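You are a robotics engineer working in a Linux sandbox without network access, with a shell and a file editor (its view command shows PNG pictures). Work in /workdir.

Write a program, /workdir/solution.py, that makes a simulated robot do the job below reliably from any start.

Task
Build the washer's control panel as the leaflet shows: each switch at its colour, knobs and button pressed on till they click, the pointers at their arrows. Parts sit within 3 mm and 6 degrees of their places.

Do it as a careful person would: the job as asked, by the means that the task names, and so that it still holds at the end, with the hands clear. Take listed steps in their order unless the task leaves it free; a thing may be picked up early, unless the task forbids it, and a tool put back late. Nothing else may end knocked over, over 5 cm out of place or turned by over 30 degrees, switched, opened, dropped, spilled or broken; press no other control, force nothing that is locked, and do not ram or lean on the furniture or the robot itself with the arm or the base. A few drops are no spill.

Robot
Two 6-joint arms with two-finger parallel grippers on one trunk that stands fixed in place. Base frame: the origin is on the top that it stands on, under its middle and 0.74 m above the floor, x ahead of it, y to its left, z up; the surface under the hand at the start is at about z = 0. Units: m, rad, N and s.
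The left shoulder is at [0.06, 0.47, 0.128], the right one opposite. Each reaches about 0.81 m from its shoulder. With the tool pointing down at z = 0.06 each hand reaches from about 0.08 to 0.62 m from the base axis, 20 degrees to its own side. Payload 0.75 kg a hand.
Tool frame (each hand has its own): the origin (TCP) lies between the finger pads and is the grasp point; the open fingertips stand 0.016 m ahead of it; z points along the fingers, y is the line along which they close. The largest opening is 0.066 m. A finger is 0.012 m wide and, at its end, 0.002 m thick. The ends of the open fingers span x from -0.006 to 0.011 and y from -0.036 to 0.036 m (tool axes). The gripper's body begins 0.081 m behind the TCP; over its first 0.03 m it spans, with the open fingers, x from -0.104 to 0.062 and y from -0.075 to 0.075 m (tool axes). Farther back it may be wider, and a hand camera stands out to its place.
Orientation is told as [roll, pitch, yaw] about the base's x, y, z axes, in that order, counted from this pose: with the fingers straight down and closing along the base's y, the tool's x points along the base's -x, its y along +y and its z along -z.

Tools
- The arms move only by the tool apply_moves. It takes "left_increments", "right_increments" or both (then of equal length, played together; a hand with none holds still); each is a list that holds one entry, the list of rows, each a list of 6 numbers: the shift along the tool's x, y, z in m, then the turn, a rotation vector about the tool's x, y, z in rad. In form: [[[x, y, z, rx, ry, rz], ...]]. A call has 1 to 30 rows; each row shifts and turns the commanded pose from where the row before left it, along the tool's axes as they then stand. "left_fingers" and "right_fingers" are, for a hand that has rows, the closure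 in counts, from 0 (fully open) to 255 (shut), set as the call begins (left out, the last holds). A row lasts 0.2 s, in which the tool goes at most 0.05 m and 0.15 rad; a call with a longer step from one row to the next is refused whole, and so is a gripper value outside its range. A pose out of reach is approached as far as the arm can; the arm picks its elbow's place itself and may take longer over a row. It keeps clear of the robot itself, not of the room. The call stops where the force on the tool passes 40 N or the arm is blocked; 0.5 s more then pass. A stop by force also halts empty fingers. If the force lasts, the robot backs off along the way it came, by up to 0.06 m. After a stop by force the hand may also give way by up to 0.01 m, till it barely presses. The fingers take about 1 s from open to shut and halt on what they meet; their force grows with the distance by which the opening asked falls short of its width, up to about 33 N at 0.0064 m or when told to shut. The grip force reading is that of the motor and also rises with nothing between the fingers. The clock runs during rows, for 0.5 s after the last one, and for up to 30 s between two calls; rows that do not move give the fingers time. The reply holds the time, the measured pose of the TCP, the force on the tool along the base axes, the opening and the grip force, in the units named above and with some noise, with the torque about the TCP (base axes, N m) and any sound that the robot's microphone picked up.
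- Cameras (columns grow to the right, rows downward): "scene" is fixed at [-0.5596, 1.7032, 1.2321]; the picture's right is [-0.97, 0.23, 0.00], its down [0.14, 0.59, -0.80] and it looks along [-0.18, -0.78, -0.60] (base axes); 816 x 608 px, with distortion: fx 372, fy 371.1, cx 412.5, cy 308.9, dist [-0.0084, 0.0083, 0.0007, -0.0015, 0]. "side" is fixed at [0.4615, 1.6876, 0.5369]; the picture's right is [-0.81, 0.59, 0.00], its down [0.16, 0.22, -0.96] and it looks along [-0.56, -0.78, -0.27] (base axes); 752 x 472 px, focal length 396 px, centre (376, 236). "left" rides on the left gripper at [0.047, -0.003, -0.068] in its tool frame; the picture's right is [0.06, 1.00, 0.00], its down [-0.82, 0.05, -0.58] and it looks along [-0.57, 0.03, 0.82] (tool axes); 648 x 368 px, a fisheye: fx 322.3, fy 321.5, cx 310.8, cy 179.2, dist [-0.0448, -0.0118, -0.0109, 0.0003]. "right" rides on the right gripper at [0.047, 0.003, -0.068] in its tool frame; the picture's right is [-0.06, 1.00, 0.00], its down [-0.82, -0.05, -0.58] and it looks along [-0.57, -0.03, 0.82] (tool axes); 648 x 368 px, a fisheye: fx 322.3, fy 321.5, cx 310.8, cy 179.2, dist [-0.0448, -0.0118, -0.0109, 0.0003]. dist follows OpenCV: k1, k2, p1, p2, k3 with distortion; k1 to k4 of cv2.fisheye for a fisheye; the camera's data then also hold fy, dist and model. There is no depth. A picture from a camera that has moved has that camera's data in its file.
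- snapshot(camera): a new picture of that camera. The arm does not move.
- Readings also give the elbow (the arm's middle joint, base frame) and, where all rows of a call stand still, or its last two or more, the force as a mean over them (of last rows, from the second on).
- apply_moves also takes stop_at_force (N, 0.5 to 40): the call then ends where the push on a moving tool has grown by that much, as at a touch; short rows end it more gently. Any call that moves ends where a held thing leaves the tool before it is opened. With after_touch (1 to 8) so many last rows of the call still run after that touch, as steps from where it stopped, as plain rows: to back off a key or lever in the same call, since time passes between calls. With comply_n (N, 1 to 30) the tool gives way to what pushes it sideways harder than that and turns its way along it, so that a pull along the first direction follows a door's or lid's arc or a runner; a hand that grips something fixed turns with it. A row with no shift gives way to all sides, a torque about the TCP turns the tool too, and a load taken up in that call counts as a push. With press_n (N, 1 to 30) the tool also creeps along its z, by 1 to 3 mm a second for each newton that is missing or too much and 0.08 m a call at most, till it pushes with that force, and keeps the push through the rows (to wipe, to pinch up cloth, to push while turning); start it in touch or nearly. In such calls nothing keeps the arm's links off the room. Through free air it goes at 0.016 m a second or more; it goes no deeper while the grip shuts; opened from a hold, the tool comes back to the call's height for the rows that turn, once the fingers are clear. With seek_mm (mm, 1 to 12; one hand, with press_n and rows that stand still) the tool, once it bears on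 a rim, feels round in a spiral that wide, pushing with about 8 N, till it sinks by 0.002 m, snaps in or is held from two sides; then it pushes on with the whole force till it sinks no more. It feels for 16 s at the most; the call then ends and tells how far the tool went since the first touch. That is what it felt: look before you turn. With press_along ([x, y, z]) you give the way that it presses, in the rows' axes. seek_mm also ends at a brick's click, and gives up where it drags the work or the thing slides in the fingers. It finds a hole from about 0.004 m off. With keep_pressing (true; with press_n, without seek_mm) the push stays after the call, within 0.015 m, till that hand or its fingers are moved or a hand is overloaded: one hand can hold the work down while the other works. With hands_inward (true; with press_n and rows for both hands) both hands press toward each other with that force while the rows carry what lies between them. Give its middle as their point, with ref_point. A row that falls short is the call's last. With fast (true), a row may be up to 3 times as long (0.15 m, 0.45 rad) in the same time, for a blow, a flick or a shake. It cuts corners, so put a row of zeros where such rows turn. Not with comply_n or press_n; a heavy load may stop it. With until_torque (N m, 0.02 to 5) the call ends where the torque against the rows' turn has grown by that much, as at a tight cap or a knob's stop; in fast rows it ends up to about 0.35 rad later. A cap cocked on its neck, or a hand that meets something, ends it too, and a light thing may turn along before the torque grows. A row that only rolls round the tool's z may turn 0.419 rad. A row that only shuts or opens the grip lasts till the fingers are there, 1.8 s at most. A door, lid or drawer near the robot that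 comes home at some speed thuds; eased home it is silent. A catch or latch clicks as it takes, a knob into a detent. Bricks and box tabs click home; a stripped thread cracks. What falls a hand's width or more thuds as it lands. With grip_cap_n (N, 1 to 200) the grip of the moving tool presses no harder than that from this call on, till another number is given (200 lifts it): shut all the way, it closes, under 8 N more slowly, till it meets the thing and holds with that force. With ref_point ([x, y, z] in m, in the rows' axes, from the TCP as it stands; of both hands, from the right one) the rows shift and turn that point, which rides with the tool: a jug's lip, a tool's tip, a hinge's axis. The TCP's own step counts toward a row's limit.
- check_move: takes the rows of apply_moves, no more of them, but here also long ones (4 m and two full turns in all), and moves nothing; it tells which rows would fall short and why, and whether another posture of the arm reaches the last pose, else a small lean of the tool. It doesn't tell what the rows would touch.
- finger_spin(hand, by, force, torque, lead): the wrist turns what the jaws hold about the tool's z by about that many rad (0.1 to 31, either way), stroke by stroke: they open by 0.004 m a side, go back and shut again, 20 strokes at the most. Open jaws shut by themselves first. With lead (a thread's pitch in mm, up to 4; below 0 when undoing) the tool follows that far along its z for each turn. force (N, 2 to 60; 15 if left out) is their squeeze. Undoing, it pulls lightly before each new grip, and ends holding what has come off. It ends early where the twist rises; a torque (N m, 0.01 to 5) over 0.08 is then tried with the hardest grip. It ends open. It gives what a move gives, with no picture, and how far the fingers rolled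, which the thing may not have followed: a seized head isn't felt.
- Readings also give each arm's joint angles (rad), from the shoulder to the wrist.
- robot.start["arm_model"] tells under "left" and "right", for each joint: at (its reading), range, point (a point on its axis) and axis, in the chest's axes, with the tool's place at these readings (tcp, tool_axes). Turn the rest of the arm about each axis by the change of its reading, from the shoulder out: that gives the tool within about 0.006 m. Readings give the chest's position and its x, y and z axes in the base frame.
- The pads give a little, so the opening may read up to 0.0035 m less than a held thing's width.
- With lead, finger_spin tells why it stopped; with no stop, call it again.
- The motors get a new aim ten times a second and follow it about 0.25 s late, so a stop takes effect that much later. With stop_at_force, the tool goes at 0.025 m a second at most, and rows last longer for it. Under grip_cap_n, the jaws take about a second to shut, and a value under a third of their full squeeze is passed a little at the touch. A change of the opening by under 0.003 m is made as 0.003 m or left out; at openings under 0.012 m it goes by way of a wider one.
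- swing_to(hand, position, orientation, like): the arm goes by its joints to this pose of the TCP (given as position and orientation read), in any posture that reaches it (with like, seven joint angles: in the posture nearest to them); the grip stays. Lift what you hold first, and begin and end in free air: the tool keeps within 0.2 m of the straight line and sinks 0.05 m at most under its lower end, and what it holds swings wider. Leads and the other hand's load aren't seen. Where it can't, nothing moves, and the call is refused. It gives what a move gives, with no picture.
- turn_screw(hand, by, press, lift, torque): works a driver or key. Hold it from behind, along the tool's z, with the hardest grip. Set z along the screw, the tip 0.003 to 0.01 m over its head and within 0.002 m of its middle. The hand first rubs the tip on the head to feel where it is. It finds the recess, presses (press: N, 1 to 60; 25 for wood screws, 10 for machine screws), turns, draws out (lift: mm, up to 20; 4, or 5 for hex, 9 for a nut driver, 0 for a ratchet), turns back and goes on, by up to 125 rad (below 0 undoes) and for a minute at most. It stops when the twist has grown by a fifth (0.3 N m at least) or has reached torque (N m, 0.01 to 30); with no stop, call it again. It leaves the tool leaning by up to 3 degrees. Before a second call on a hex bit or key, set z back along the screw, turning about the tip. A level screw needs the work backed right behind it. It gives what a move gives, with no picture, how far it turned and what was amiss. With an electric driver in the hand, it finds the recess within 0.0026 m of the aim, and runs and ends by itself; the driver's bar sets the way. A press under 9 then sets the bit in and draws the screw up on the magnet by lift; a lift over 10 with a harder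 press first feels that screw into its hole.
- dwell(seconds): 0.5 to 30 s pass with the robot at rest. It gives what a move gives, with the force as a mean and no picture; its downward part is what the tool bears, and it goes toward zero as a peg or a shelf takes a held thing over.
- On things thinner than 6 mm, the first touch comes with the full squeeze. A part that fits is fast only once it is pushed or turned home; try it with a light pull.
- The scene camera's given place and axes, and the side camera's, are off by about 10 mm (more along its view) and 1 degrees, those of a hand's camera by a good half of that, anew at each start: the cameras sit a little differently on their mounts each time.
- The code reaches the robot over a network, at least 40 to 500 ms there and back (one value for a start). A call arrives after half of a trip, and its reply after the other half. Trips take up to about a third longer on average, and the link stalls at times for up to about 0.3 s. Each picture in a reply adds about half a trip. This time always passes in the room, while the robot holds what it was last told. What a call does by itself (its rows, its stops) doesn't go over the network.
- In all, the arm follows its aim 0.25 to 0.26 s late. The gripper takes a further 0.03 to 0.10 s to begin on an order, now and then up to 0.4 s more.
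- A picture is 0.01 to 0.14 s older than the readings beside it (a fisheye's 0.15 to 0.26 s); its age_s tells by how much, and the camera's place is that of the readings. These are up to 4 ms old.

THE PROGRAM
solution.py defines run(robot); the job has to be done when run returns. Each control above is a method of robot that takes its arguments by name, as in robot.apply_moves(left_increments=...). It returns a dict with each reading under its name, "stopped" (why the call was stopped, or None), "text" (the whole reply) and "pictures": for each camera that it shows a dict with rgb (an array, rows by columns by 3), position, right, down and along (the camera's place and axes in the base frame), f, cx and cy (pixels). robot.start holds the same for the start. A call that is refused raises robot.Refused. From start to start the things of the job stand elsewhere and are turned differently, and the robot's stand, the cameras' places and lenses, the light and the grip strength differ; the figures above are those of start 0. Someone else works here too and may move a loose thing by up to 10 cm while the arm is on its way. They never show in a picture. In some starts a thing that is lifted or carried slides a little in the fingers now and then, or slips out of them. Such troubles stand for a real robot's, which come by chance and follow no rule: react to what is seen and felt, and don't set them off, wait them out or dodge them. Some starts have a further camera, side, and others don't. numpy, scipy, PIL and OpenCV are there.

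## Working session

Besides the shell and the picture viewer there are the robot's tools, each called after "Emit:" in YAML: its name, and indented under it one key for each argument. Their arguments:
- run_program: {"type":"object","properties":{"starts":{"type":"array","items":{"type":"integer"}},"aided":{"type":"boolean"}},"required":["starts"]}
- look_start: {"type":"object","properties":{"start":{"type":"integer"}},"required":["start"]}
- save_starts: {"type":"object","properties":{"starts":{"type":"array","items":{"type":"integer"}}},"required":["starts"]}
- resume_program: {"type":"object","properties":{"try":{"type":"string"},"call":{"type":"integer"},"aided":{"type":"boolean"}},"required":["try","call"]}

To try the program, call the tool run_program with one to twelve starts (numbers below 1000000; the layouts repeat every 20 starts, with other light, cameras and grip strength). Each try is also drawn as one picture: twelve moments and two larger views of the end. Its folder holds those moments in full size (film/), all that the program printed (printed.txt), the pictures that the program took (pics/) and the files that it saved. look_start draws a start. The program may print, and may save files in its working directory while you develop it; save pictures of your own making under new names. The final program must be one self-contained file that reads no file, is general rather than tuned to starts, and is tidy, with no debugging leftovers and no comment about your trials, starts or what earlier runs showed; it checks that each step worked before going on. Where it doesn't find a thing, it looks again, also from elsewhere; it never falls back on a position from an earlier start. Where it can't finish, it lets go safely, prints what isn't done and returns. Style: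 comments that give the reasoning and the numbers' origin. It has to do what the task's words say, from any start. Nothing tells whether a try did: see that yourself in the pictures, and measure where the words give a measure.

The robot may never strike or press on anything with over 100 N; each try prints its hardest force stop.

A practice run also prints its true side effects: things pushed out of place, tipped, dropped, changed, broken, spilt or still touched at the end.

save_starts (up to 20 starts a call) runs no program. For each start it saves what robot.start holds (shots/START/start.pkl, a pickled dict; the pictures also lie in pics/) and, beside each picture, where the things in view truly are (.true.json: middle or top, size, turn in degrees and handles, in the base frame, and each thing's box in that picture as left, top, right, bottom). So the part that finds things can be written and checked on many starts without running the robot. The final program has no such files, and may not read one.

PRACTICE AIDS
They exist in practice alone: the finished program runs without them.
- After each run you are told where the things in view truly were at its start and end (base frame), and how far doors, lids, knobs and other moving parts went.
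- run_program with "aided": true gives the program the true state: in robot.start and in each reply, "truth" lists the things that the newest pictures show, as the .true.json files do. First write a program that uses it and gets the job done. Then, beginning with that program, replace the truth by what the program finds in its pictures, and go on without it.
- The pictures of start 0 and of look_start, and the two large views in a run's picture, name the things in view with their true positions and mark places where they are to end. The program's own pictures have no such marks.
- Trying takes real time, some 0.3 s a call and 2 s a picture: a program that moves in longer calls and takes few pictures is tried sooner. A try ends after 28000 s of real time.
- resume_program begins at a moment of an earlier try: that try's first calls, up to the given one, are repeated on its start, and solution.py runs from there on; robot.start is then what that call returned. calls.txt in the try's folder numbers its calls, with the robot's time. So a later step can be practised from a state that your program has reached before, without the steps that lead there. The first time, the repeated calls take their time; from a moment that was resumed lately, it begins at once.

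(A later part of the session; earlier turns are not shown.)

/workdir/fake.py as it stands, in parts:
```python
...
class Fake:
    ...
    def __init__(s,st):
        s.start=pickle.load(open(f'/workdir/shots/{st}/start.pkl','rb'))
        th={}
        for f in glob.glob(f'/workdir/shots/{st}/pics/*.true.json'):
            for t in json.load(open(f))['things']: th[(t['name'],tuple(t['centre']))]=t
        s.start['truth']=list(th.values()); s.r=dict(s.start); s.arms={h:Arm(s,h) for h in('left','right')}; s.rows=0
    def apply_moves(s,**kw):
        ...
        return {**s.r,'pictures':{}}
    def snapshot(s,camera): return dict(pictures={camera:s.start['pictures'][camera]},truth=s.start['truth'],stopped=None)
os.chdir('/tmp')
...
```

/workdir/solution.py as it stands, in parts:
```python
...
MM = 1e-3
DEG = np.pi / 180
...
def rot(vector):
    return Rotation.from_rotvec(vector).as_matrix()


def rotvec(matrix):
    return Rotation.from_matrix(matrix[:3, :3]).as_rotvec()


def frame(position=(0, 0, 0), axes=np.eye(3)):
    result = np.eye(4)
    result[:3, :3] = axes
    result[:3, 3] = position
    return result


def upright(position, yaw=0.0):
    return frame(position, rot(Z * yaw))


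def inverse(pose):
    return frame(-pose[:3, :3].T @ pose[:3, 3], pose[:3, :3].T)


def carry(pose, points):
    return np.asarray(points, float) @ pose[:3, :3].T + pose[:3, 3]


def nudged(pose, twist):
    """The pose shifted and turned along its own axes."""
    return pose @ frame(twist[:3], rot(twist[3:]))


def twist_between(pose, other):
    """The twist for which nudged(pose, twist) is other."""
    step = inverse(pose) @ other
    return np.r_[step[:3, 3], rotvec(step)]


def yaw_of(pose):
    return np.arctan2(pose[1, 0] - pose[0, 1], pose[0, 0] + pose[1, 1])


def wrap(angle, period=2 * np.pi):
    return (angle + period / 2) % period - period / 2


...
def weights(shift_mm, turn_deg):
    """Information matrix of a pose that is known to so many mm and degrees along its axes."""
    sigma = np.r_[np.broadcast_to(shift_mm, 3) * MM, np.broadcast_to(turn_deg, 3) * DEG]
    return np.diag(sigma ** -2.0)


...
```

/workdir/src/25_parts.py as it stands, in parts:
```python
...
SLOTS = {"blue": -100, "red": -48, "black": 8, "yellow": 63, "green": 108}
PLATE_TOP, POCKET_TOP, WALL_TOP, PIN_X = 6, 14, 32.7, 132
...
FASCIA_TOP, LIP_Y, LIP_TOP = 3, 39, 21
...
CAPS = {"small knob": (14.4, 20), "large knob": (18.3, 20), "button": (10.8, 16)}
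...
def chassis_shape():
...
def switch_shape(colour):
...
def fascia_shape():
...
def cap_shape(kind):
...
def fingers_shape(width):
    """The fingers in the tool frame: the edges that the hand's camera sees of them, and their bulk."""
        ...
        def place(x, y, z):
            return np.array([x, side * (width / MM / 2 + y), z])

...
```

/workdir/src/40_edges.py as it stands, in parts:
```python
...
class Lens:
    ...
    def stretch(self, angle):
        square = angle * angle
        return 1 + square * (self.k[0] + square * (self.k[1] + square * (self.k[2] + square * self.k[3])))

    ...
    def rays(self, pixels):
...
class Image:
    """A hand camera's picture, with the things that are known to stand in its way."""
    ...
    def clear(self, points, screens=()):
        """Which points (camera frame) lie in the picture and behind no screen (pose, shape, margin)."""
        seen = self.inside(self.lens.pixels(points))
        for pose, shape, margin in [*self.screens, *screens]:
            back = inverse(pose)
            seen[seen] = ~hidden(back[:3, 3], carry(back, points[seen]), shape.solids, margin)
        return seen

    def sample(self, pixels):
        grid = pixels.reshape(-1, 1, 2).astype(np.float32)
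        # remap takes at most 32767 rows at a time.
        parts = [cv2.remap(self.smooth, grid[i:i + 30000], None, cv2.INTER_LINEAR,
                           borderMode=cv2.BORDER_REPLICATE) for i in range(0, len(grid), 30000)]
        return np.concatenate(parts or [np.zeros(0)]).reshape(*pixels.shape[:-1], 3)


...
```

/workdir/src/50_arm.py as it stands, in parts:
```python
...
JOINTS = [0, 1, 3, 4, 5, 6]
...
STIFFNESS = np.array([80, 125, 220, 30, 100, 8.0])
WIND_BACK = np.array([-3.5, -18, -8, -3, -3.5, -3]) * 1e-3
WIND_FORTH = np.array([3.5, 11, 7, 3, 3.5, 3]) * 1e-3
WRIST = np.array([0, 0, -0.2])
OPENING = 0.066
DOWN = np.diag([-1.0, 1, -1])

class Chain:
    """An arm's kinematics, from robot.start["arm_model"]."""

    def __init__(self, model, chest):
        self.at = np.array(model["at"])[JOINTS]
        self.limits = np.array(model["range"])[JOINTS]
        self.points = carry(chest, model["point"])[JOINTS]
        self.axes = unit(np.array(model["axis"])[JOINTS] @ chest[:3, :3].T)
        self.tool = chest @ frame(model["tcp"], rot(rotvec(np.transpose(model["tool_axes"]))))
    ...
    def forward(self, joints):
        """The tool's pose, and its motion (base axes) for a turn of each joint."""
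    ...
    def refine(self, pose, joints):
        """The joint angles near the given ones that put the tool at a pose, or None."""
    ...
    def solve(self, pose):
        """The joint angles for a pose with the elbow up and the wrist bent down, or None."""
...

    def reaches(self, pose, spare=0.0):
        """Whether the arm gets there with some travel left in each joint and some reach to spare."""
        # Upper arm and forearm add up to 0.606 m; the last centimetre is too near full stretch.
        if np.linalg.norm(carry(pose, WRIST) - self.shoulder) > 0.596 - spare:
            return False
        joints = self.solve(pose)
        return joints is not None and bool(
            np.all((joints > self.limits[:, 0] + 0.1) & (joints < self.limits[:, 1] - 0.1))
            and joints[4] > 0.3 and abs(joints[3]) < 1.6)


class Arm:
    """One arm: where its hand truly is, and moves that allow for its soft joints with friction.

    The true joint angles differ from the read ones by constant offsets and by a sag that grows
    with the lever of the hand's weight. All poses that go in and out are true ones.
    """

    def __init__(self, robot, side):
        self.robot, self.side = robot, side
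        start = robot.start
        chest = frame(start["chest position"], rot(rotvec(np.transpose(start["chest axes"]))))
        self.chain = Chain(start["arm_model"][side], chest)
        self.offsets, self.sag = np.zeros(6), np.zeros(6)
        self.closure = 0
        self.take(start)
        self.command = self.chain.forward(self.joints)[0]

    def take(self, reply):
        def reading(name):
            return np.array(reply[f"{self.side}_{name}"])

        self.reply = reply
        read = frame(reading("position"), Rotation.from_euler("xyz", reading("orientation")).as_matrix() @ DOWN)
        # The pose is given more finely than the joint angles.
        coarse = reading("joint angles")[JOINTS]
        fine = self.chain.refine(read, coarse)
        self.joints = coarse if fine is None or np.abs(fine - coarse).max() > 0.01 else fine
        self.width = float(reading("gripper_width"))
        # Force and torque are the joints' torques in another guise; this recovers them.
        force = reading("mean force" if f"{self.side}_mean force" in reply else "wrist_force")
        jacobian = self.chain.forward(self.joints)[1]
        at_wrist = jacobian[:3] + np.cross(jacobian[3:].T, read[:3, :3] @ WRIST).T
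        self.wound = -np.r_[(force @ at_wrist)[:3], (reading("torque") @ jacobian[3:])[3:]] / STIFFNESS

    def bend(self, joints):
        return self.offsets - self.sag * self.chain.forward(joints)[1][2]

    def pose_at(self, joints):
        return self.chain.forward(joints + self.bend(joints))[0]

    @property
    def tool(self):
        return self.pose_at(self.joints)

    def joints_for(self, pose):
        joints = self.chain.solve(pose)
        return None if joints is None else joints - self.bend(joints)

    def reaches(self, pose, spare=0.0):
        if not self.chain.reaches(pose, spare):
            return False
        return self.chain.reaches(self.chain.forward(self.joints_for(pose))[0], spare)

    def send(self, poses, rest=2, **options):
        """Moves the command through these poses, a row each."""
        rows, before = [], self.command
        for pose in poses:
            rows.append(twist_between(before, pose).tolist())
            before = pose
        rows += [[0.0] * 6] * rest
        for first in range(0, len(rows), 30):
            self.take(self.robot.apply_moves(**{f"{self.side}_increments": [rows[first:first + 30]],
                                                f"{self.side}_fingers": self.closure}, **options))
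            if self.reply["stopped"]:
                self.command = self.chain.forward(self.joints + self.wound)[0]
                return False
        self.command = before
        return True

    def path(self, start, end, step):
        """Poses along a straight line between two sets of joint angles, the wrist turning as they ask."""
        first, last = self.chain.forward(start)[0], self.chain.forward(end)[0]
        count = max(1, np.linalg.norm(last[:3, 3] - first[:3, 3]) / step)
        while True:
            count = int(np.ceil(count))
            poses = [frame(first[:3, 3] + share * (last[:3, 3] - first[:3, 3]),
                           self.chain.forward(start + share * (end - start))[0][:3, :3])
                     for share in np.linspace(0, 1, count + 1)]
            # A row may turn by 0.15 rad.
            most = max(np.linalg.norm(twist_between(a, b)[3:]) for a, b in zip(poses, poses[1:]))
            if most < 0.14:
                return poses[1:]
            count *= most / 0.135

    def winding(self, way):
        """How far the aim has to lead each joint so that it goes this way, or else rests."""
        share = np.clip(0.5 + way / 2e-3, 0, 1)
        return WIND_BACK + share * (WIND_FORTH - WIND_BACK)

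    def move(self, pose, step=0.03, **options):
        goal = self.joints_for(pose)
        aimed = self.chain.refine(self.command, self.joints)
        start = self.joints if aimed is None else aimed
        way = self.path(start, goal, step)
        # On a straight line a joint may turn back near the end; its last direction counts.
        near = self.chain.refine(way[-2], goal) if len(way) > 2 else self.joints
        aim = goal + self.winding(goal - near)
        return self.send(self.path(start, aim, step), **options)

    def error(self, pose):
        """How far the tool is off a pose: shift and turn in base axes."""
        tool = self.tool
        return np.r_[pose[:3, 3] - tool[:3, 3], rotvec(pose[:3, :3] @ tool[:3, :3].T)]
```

```bash
cd /workdir && python3 - <<'E'
s=open('src/25_parts.py').read()
s=s.replace("return np.array([x, side * (width / MM / 2 + y), z])","return np.array([x - 0.7, side * (width / MM / 2 + y), z])")
open('src/25_parts.py','w').write(s)
s=open('src/50_arm.py').read()
s=s[:s.index('class Arm:')]+'''class Arm:
    """One arm: where its hand truly is, and moves that allow for its soft joints with friction.

    The true joint angles differ from the read ones by constant offsets. All poses that go in
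    and out are true ones; only the command is kept in the robot's own terms.
    """

    def __init__(self, robot, side):
        self.robot, self.side = robot, side
        start = robot.start
        chest = frame(start["chest position"], rot(rotvec(np.transpose(start["chest axes"]))))
        self.chain = Chain(start["arm_model"][side], chest)
        self.offsets = np.zeros(6)
        self.closure = 0
        self.take(start)
        self.command = self.chain.forward(self.joints)[0]

    def take(self, reply):
        def reading(name):
            return np.array(reply[f"{self.side}_{name}"])

        self.reply = reply
        read = frame(reading("position"), Rotation.from_euler("xyz", reading("orientation")).as_matrix() @ DOWN)
        # The pose is given more finely than the joint angles.
        coarse = reading("joint angles")[JOINTS]
        fine = self.chain.refine(read, coarse)
        self.joints = coarse if fine is None or np.abs(fine - coarse).max() > 0.01 else fine
        self.tool = self.pose_at(self.joints)
        self.width = float(reading("gripper_width"))
        # Force and torque are the joints' torques in another guise; this recovers them.
        force = reading("mean force" if f"{self.side}_mean force" in reply else "wrist_force")
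        jacobian = self.chain.forward(self.joints)[1]
        at_wrist = jacobian[:3] + np.cross(jacobian[3:].T, read[:3, :3] @ WRIST).T
        self.wound = -np.r_[(force @ at_wrist)[:3], (reading("torque") @ jacobian[3:])[3:]] / STIFFNESS

    def pose_at(self, joints):
        return self.chain.forward(joints + self.offsets)[0]

    def joints_for(self, pose):
        joints = self.chain.solve(pose)
        if joints is None:
            raise Trouble("a pose is out of reach")
        return wrap(joints - self.offsets)

    def reaches(self, pose, spare=0.0):
        """Whether the arm gets there with some travel left in each joint and some reach to spare."""
        # Upper arm and forearm add up to 0.606 m; the last centimetre is too near full stretch.
        if np.linalg.norm(carry(pose, WRIST) - self.chain.shoulder) > 0.596 - spare:
            return False
        joints = self.chain.solve(pose)
        if joints is None:
            return False
        joints = wrap(joints - self.offsets)
        low, high = self.chain.limits.T
        return bool(np.all((joints > low + 0.1) & (joints < high - 0.1)) and joints[4] > 0.3 and abs(joints[3]) < 1.6)

    def send(self, poses, rest=2, **options):
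        """Moves the command through these poses, a row each. Tells whether it ran to its end."""
        rows = []
        for pose in poses:
            rows.append(twist_between(self.command, pose).tolist())
            self.command = pose
        rows += [[0.0] * 6] * rest
        for first in range(0, len(rows), 30):
            self.take(self.robot.apply_moves(**{f"{self.side}_increments": [rows[first:first + 30]],
                                                f"{self.side}_fingers": self.closure}, **options))
            if self.reply["stopped"]:
                note("stopped", self.side, self.reply["stopped"])  # dev
                break
        # The robot's aim drifts from the sum of the rows, and jumps at a stop. The joints'
        # torques tell where it is, though noisily.
        felt = twist_between(self.command, self.chain.forward(self.joints + self.wound)[0])
        self.command = nudged(self.command, felt if self.reply["stopped"] or "press_n" in options else 0.6 * felt)
        return not self.reply["stopped"]

    def path(self, start, end, step):
        """Poses along a straight line between two sets of joint angles, the wrist turning as they ask."""
        first, last = self.chain.forward(start)[0], self.chain.forward(end)[0]
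        count = max(1, np.linalg.norm(last[:3, 3] - first[:3, 3]) / step)
        while True:
            count = int(np.ceil(count))
            poses = [frame(first[:3, 3] + share * (last[:3, 3] - first[:3, 3]),
                           self.chain.forward(start + share * (end - start))[0][:3, :3])
                     for share in np.linspace(0, 1, count + 1)]
            # A row may turn by 0.15 rad.
            most = max(np.linalg.norm(twist_between(a, b)[3:]) for a, b in zip(poses, poses[1:]))
            if most < 0.14:
                return poses[1:]
            count *= most / 0.135

    def aim(self, joints, step, **options):
        aimed = self.chain.refine(self.command, self.joints)
        return self.send(self.path(self.joints if aimed is None else aimed, joints, step), **options)

    def move(self, pose, step=0.03, push=0.0, **options):
        """Goes straight to a pose, by so much a row, and bears down with so many newtons on top."""
        goal = self.joints_for(pose)
        line = self.path(self.joints, goal, 0.03)
        # On a straight line a joint may turn back near the end; its last direction counts.
        near = self.chain.refine(line[-2], goal) if len(line) > 2 else None
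        way = goal - (self.joints if near is None else near)
        lead = WIND_BACK + np.clip(0.5 + way / 2e-3, 0, 1) * (WIND_FORTH - WIND_BACK)
        return self.aim(goal + lead - push * self.chain.forward(goal)[1][2] / STIFFNESS, step, **options)

    def relax(self, **options):
        """Takes the strain out of the joints where they stand."""
        return self.aim(self.joints + (WIND_BACK + WIND_FORTH) / 2, 0.01, **options)

    def error(self, pose):
        """How far the tool is off a pose: shift and turn in base axes."""
        return np.r_[pose[:3, 3] - self.tool[:3, 3], rotvec(pose[:3, :3] @ self.tool[:3, :3].T)]

    def settle(self, pose, aside=0.6 * MM, height=1.5 * MM, tries=5, step=0.01):
        """Moves to a pose again and again, till the hand stands that near it."""
        for _ in range(tries):
            self.move(pose, step)
            error = self.error(pose)
            if np.hypot(*error[:2]) < aside and abs(error[2]) < height and np.linalg.norm(error[3:]) < 0.7 * DEG:
                break
        note("settled", _ + 1, tw(error))  # dev

    def open_to(self, width):
        """Sets the opening; the fingers take about a second for their whole way."""
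        before, self.closure = self.closure, int(np.clip(round(255 * (1 - width / OPENING)), 0, 255))
        self.send([], rest=3 + abs(self.closure - before) // 50)


'''
s=s.replace('''
    def reaches(self, pose, spare=0.0):
        """Whether the arm gets there with some travel left in each joint and some reach to spare."""
        # Upper arm and forearm add up to 0.606 m; the last centimetre is too near full stretch.
        if np.linalg.norm(carry(pose, WRIST) - self.shoulder) > 0.596 - spare:
            return False
        joints = self.solve(pose)
        return joints is not None and bool(
            np.all((joints > self.limits[:, 0] + 0.1) & (joints < self.limits[:, 1] - 0.1))
            and joints[4] > 0.3 and abs(joints[3]) < 1.6)
''','')
s=s.replace('''class Chain:''','''class Trouble(Exception):
    """A step didn't work; the text says what went wrong."""


class Chain:''')
open('src/50_arm.py','w').write(s)
E
cat > src/60_hand.py <<'E'
# ---------------------------------------------------------------------------
# A hand with its camera
# ---------------------------------------------------------------------------

class Part:
    """A thing on the bench: its shape and, once seen, its pose in the base frame."""

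    def __init__(self, name, shape):
        self.name, self.shape = name, shape
        self.pose = None


class View(Image):
    """A picture together with the camera's true pose."""

    def __init__(self, picture, hand):
        super().__init__(picture, hand.balance)
        self.joints, self.tool = hand.joints, hand.tool
        self.base_cam = hand.tool @ inverse(hand.cam_tool)
        self.screens = [(hand.cam_tool, fingers_shape(hand.width), 1 * MM)]

    def fit(self, shape, pose, shift_mm, turn_deg, others=(), reaches=(8, 5, 3, 2, 2), start=None):
        """Fits a shape near a pose in the base frame; the result's place is in that frame too."""
        cam_base = inverse(self.base_cam)
        screens = [(cam_base @ part.pose, part.shape, 1 * MM) for part in others]
        fit = Fit(self, shape, cam_base @ (pose if start is None else start), cam_base @ pose,
                  weights(shift_mm, turn_deg), reaches, screens)
        fit.place = self.base_cam @ fit.pose
        return fit


def viewpoint(target, heading, elevation, distance):
    """The tool pose from which the camera looks at a point: toward a heading and so steeply down."""
    # With the tool upright the camera looks 55 degrees down, toward the tool's -x.
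    axes = rot(Z * heading) @ rot(Y * (elevation - 55 * DEG)) @ DOWN
    return frame(target - axes @ (distance * np.array([-0.57, 0, 0.82]) + [0.047, 0, -0.068]), axes)


class Hand(Arm):
    def __init__(self, robot, side):
        super().__init__(robot, side)
        picture = robot.start["pictures"][side]
        axes = rot(rotvec(np.transpose([picture["right"], picture["down"], picture["along"]])))
        self.cam_tool = inverse(frame(picture["position"], axes)) @ self.tool
        self.balance = 1.0
        self.sightings = []

    def look(self):
        return View(self.robot.snapshot(camera=self.side)["pictures"][self.side], self)

    def tune_camera(self):
        """Finds the colour cast from the bench's wood, and the camera's seat from the fingers' outline."""
        picture = self.robot.snapshot(camera=self.side)["pictures"][self.side]
        view = View(picture, self)
        pixels = np.mgrid[5:view.rgb.shape[1]:6, 5:view.rgb.shape[0]:6].reshape(2, -1).T.astype(float)
        colours = view.sample(pixels[view.clear(0.3 * view.lens.rays(pixels))])
        colours = colours[colours.sum(1) > 0.6 * np.median(colours.sum(1))]
        warmth = (colours[:, 0] - colours[:, 2]) / (colours.sum(1) + 30)
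        # Under white light the wood's red, green and blue stand as 1.12 to 1 to 0.81.
        self.balance = 140 * np.array([1.12, 1, 0.81]) / np.median(colours[warmth > np.percentile(warmth, 40)], axis=0)
        image, fingers = Image(picture, self.balance), fingers_shape(self.width)
        fits = [Fit(image, fingers, nudged(self.cam_tool, np.r_[x, y, 0, 0, 0, 0] * MM), self.cam_tool,
                    weights(4.5, 0.5), (24, 16, 8, 4, 2, 2)) for x in (-5, 0, 5) for y in (-5, 0, 5)]
        best = max(fits, key=lambda fit: fit.size)
        note("fingers", self.side, best.match, tw(twist_between(self.cam_tool, best.pose)), self.balance * 100)  # dev
        self.cam_tool = self.seat = best.pose

    def sight(self, view, fit, rest):
        """Keeps a sighting of the chassis for calibration; rest tells apart the places where it has lain."""
        # The readings' noise adds 0.25 mm and 0.08 degrees to what the picture leaves open.
        spread = np.linalg.inv(fit.information + weights(30, 10)) + np.linalg.inv(weights(0.25, 0.08))
        self.sightings.append((view.joints, fit.pose, np.linalg.cholesky(np.linalg.inv(spread)).T, rest))

    def calibrate(self):
        """Finds the joint offsets and the camera's seat with which the chassis lies still and flat."""
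        guesses = {rest: self.pose_at(joints) @ inverse(self.cam_tool) @ pose
                   for joints, pose, _, rest in self.sightings}
        # Likely sizes of the offsets and of the seat's error; then the scale of a chassis pose.
        scale = np.r_[np.array([1, 0.7, 0.7, 3, 3, 3]) * DEG, np.full(3, 0.5 * MM), np.full(3, 0.35 * DEG),
                      np.tile([10 * MM, 10 * MM, 0.3 * MM, 3 * DEG], len(guesses))]

        def misfit(unknowns):
            values = unknowns * scale
            self.offsets, self.cam_tool = values[:6], nudged(self.seat, values[6:12])
            places = {rest: upright(np.r_[guess[:2, 3] + change[:2], change[2]], yaw_of(guess) + change[3])
                      for (rest, guess), change in zip(guesses.items(), values[12:].reshape(-1, 4))}
            errors = []
            for joints, pose, whiten, rest in self.sightings:
                error = whiten @ twist_between(pose, self.cam_tool @ inverse(self.pose_at(joints)) @ places[rest])
                errors.append(error / (1 + error @ error / 30) ** 0.25)
            return np.concatenate([*errors, unknowns[:12], unknowns[14::4]])

        start = np.zeros(len(scale))
        start[:6] = self.offsets / scale[:6]
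        result = least_squares(misfit, start, max_nfev=12)
        misfit(result.x)
        self.tool = self.pose_at(self.joints)
        note("calibrated", self.side, len(self.sightings), "cost", result.cost, self.offsets / DEG, tw(twist_between(self.seat, self.cam_tool)))  # dev


E
cat > exp/log.py <<'E'


import pickle, time
np.set_printoptions(precision=2, suppress=True, linewidth=200)
REC = None
def note(*a):
    print('[%d %.0f]' % (len(REC.log) - 1, REC.t) if REC else '', *['%.2f' % x if isinstance(x, float) else x for x in a])
def tw(t): return np.r_[t[:3] / MM, t[3:] / DEG]


class Recorder:
    """Wraps the robot and keeps every reply."""
    def __init__(s, robot):
        global REC; REC = s
        s._robot = robot; s.start = robot.start; s.Refused = robot.Refused; s.log = []; s.tag = ''; s.t = 0; s.truth = {}
        s.rec('start', {}, robot.start)
    def rec(s, name, kw, r):
        d = {k: v for k, v in r.items() if k != 'pictures'}; s.t = r.get('time_s', s.t)
        if r.get('truth'): s.truth = r['truth']
        for line in r.get('text', '').split('\n'):
            if 'sound' in line or 'heard' in line: note('SOUND', line)
        d['pictures'] = {c: {**{k: v for k, v in p.items() if k != 'rgb'}, 'png': cv2.imencode('.png', np.ascontiguousarray(p['rgb']))[1].tobytes()} for c, p in r.get('pictures', {}).items()}
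        s.log.append(dict(name=name, kw=kw, r=d, tag=s.tag))
    def __getattr__(s, name):
        def call(**kw):
            r = getattr(s._robot, name)(**kw); s.rec('snap' if name == 'snapshot' else name, kw, r); return r
        return call
    def save(s): pickle.dump(s.log, open('log.pkl', 'wb'))


def things(name, truth=None): return [t for t in (truth or REC.truth) if name in t['name'] and 'tray' not in t['name']]
def tpose(t):
    if 'fascia' in t['name']: return frame(t['centre'], rot(Z * t['yaw'] * DEG) @ rot(-X * t['tilt'] * DEG)) @ frame([0, 0, -0.0105])
    return upright([t['centre'][0], t['centre'][1], t['foot_top_z'][0]], t['yaw'] * DEG) @ frame([0, -0.0052 if 'switch' in t['name'] else 0, 0])
E
cat > exp/e4.py <<'E'

def up(h): return frame([0, 0, h])
def clear_of_mast(p): return min(np.hypot(*carry(p, [[x, y, -0.1] for x in (-0.11, 0, 0.07) for y in (-0.06, 0.06)])[:, :2].T)) > 0.05
def seat_err(part, ch, x):
    t = things(part); c = things('chassis')
    if t and c:
        g = tpose(c[0]) @ frame([x * MM, 0, 0]); t = min(t, key=lambda t: np.linalg.norm(tpose(t)[:2, 3] - g[:2, 3])); return tw(twist_between(g, tpose(t)))[[0, 1, 2, 5]], t['tilt']

def calib(h, ch):
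    h.move(viewpoint(np.array([0.33, 0.25 if h.side == 'left' else -0.2, 0]), 0, 65 * DEG, 0.28)); h.tune_camera()
    c = ch.pose[:3, 3]; head = np.arctan2(*(c - h.chain.shoulder)[1::-1]); n = 0
    for az, el, d in ((0, 55, 0.27), (-50, 60, 0.2), (-120, 55, 0.18), (0, 72, 0.2), (0, 45, 0.22), (50, 60, 0.2), (120, 55, 0.18), (165, 50, 0.18)):
        p = viewpoint(c, head + az * DEG, el * DEG, d)
        if not (h.reaches(p, 0.005) and clear_of_mast(p)): continue
        h.move(p); v = h.look()
        if n < 3:
            starts = [frame([x, y, 0]) @ ch.pose for x in (-.012, 0, .012) for y in (-.012, 0, .012)]
            f = max([v.fit(ch.shape, ch.pose, 15, 5, reaches=(16, 12, 8, 5, 3, 2, 2), start=s) for s in starts], key=lambda f: f.size)
        else: f = v.fit(ch.shape, ch.pose, 5, 2)
        note('view', az, f.match, f.size)
        if f.match > 0.55:
            n += 1; h.sight(v, f, 0); h.calibrate(); ch.pose = h.tool @ inverse(h.cam_tool) @ f.pose
    note('chassis', tw(twist_between(tpose(things('chassis', REC.start['truth'])[0]), ch.pose)))

def pick(h, part, tname, grasps, goal, width, hover):
    for _ in range(3):
        ok = [g for g in grasps if h.reaches(up(hover) @ part.pose @ g) and h.reaches(up(0.05) @ goal @ g) and clear_of_mast(goal @ g)]
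        g = ok[0]
        h.closure = 0; h.move(up(hover) @ part.pose @ g); v = h.look()
        f = v.fit(part.shape, part.pose, 3, [0.5, 0.5, 4], reaches=(12, 8, 5, 3, 2, 2)); note(part.name, 'hover', f.match, f.size, tw(twist_between(part.pose, f.place)))
        if f.match > 0.5: break
        h.move(up(0.15) @ part.pose @ g); h.look(); t = min(things(tname), key=lambda t: np.linalg.norm(tpose(t)[:3, 3] - part.pose[:3, 3])); part.pose = tpose(t)
    part.pose = f.place
    h.open_to(width + 0.014)
    h.settle(part.pose @ g, 1 * MM, 1 * MM)
    v = h.look(); f = v.fit(part.shape, part.pose, 2, [0.5, 0.5, 3]); note('at grasp', f.match, f.size, tw(twist_between(part.pose, f.place)))
    grip = inverse(h.tool) @ f.place
    h.open_to(0); note('closed', h.width * 1e3, h.reply[h.side + '_gripper_force'], tw(h.error(part.pose @ g)))
    h.move(up(0.06) @ part.pose @ g, 0.012)
    v = h.look(); f = v.fit(part.shape, h.tool @ grip, 2, 3, reaches=(12, 8, 5, 3, 2, 2)); g2 = inverse(h.tool) @ f.place
    note('held', f.match, f.size, tw(twist_between(grip, g2)), 'sigma', tw(np.sqrt(np.diag(np.linalg.inv(f.information + weights(2, 3))))))
    return g2

def align(h, part, grip, base, local, hover, others):
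    h.move(up(0.06) @ base.pose @ local @ inverse(grip), 0.02)
    h.move(up(hover) @ base.pose @ local @ inverse(grip), 0.012)
    v = h.look(); f = v.fit(part.shape, h.tool @ grip, 2, 3); g2 = inverse(h.tool) @ f.place; part.pose = f.place
    note('held', f.match, f.size, tw(twist_between(grip, g2)))
    f = v.fit(base.shape, base.pose, [1, 1, 0.5], [0.15, 0.15, 0.5], others + [part]); note(base.name, f.match, f.size, tw(twist_between(base.pose, f.place))); base.pose = f.place
    return g2

def lower(h, part, grip, goal, heights, push=0):
    for z in heights:
        h.move(up(z * MM) @ goal @ inverse(grip), 0.004, push=push)
        note('  z', z, push, tw(twist_between(goal, h.tool @ grip)), np.array(h.reply[h.side + '_wrist_force']), h.width * 1e3)

def release(h, part, width):
    h.relax(); h.open_to(width + 0.010); h.move(up(0.05) @ h.tool, 0.01); h.closure = 0; h.send([], 5); return h.look()

def run(robot):
    robot = Recorder(robot); t0 = time.time()
    try: work(robot)
    finally: robot.save(); print('real', time.time() - t0)

def work(robot):
    L, R = Hand(robot, 'left'), Hand(robot, 'right'); T0 = robot.start['truth']
    R.move(frame([0.36, -0.36, 0.2], DOWN))
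    ch = Part('chassis', chassis_shape()); ch.pose = tpose(things('chassis')[0])
    calib(L, ch); seated = []
    for c, x in SLOTS.items():
        p = Part(c, switch_shape(c)); p.pose = tpose(things(c, T0)[0]); local = frame([x * MM, 0, PLATE_TOP * MM])
        turns = (0, np.pi) if x < 20 else (np.pi, 0)
        grasps = [frame([0, 0, 0.0115 + 0.016], rot(Z * a) @ DOWN) @ frame([-0.003, 0, 0]) for a in turns]
        grip = pick(L, p, c, grasps, ch.pose @ local, 0.0234, 0.047)
        grip = align(L, p, grip, ch, local, 0.02, seated); goal = ch.pose @ local
        L.settle(up(0.011) @ goal @ inverse(grip))
        lower(L, p, grip, goal, (8, 5, 2, -1)); lower(L, p, grip, goal, (-1,), 4)
        v = release(L, p, 0.0234); f = v.fit(p.shape, goal, 2, 3, [ch]); p.pose = f.place; seated.append(p)
        note('SEATED', c, f.match, tw(twist_between(goal, f.place)), 'truth', seat_err(c, ch, x))
        L.move(up(0.03) @ L.tool)
    L.move(frame([0.3, 0.36, 0.2], DOWN))
    calib(R, ch)
    fa = Part('fascia', fascia_shape()); fa.pose = tpose(things('fascia', T0)[0]); local = frame([0, 0, WALL_TOP * MM])
    grasps = [frame([0, LIP_Y * MM, 0.005 + 0.016], rot(Z * a) @ DOWN) @ frame([-0.003, 0, 0]) for a in (0, np.pi)]
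    grip = pick(R, fa, 'fascia', grasps, ch.pose @ local, 0.008, 0.05)
    R.move(up(0.03) @ R.tool, 0.01)
    grip = align(R, fa, grip, ch, local, 0.035, seated); goal = ch.pose @ local
    R.settle(up(0.021) @ goal @ inverse(grip))
    lower(R, fa, grip, goal, (17, 14, 11, 8, 5, 2, -1)); lower(R, fa, grip, goal, (-1,), 3); R.look()
    v = release(R, fa, 0.008); f = v.fit(fa.shape, goal, 2, 3); fa.pose = f.place
    note('SEATED fascia', f.match, tw(twist_between(goal, f.place)), 'truth', seat_err('fascia', ch, 0))
    small = things('small knob', T0); on = []
    for k, (c, kind, t) in enumerate((('blue', 'small knob', small[0]), ('red', 'small knob', small[1]), ('black', 'large knob', things('large', T0)[0]), ('yellow', 'small knob', small[2]), ('green', 'button', things('button', T0)[0]))):
        R.move(up(0.1 - R.tool[2, 3]) @ R.tool)
        p = Part(kind, cap_shape(kind)); p.pose = tpose(t); r, hh = CAPS[kind]; x = SLOTS[c]; local = frame([x * MM, 0, FASCIA_TOP * MM])
        grasps = [frame([0, 0, (hh - 11) * MM + 0.016], rot(Z * a * DEG) @ DOWN) @ frame([-0.003, 0, 0]) for a in (90, -90, 45, -45, 135, -135, 0, 180)]
        grip = pick(R, p, kind, grasps, fa.pose @ local, 2 * r * MM, 0.045)
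        R.move(up(0.035) @ R.tool, 0.01)
        grip = align(R, p, grip, fa, local, 0.035, on); goal = fa.pose @ local
        R.settle(up(0.017) @ goal @ inverse(grip))
        lower(R, p, grip, goal, (14, 11, 8, 5, 2))
        for push in (3, 6, 10, 14, 18, 22, 26):
            z = twist_between(goal, R.tool @ grip)[2] / MM
            lower(R, p, grip, goal, (round(z - 1, 1),), push)
            if 'click' in R.reply['text']: print(R.reply['text']); break
        R.relax(); R.look()
        v = release(R, p, 2 * r * MM); f = v.fit(p.shape, goal, 3, 3); p.pose = f.place; on.append(p)
        note('SEATED', c, f.match, tw(twist_between(goal, f.place)), 'truth', seat_err(kind, ch, x))
    R.move(frame([0.36, -0.3, 0.2], DOWN))
E
cat src/*.py exp/log.py exp/e4.py > solution.py && python3 -m pyflakes solution.py 2>&1 | head; sed -i 's/; s.rows=0/; s.rows=0; s.r["text"]=""/' fake.py; sed -i 's/^    def snapshot(s,camera): return dict(/    def snapshot(s,camera): return dict(text="",/' fake.py; timeout 300 python3 fake.py 16 | tail -12 | cut -c1-200
```

```text
python3.13: No module named pyflakes
[528 0]   z 5 0 [-0.29 -2.65 -4.57 -1.01  0.2   0.12] [ 0.6  0.  -0.5] 66.00
[529 0]   z 2 0 [ 2.34  3.49 12.66  1.49 -0.31 -0.46] [ 0.6  0.  -0.5] 66.00
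[530 0]   z 11.70 3 [-0.22 -2.32 -1.77 -1.51  0.37  0.11] [ 0.6  0.  -0.5] 66.00
[531 0]   z -2.80 6 [ -0.34  -4.82 -13.11  -1.18   0.61  -0.49] [ 0.6  0.  -0.5] 66.00
[532 0]   z -14.10 10 [ -2.32  -9.4  -38.88  -2.89   0.86   0.11] [ 0.6  0.  -0.5] 66.00
[533 0]   z -39.90 14 [ -2.99 -14.17 -71.51  -3.62   1.45  -0.54] [ 0.6  0.  -0.5] 66.00
[534 0]   z -72.50 18 [  -5.61  -21.1  -114.18   -4.92    1.58    0.1 ] [ 0.6  0.  -0.5] 66.00
[535 0]   z -115.20 22 [  -8.25  -32.66 -177.79   -6.73    2.51   -0.62] [ 0.6  0.  -0.5] 66.00
[536 0]   z -178.80 26 [ -13.14  -46.9  -249.92   -7.94    2.63    0.1 ] [ 0.6  0.  -0.5] 66.00
[543 0] SEATED green 0.00 [ 0.  0.  0.  0.  0. -0.] truth (array([ 158.1 , -256.28,    4.  ,  -77.  ]), 0)
real 24.812238693237305
rows 2988
```

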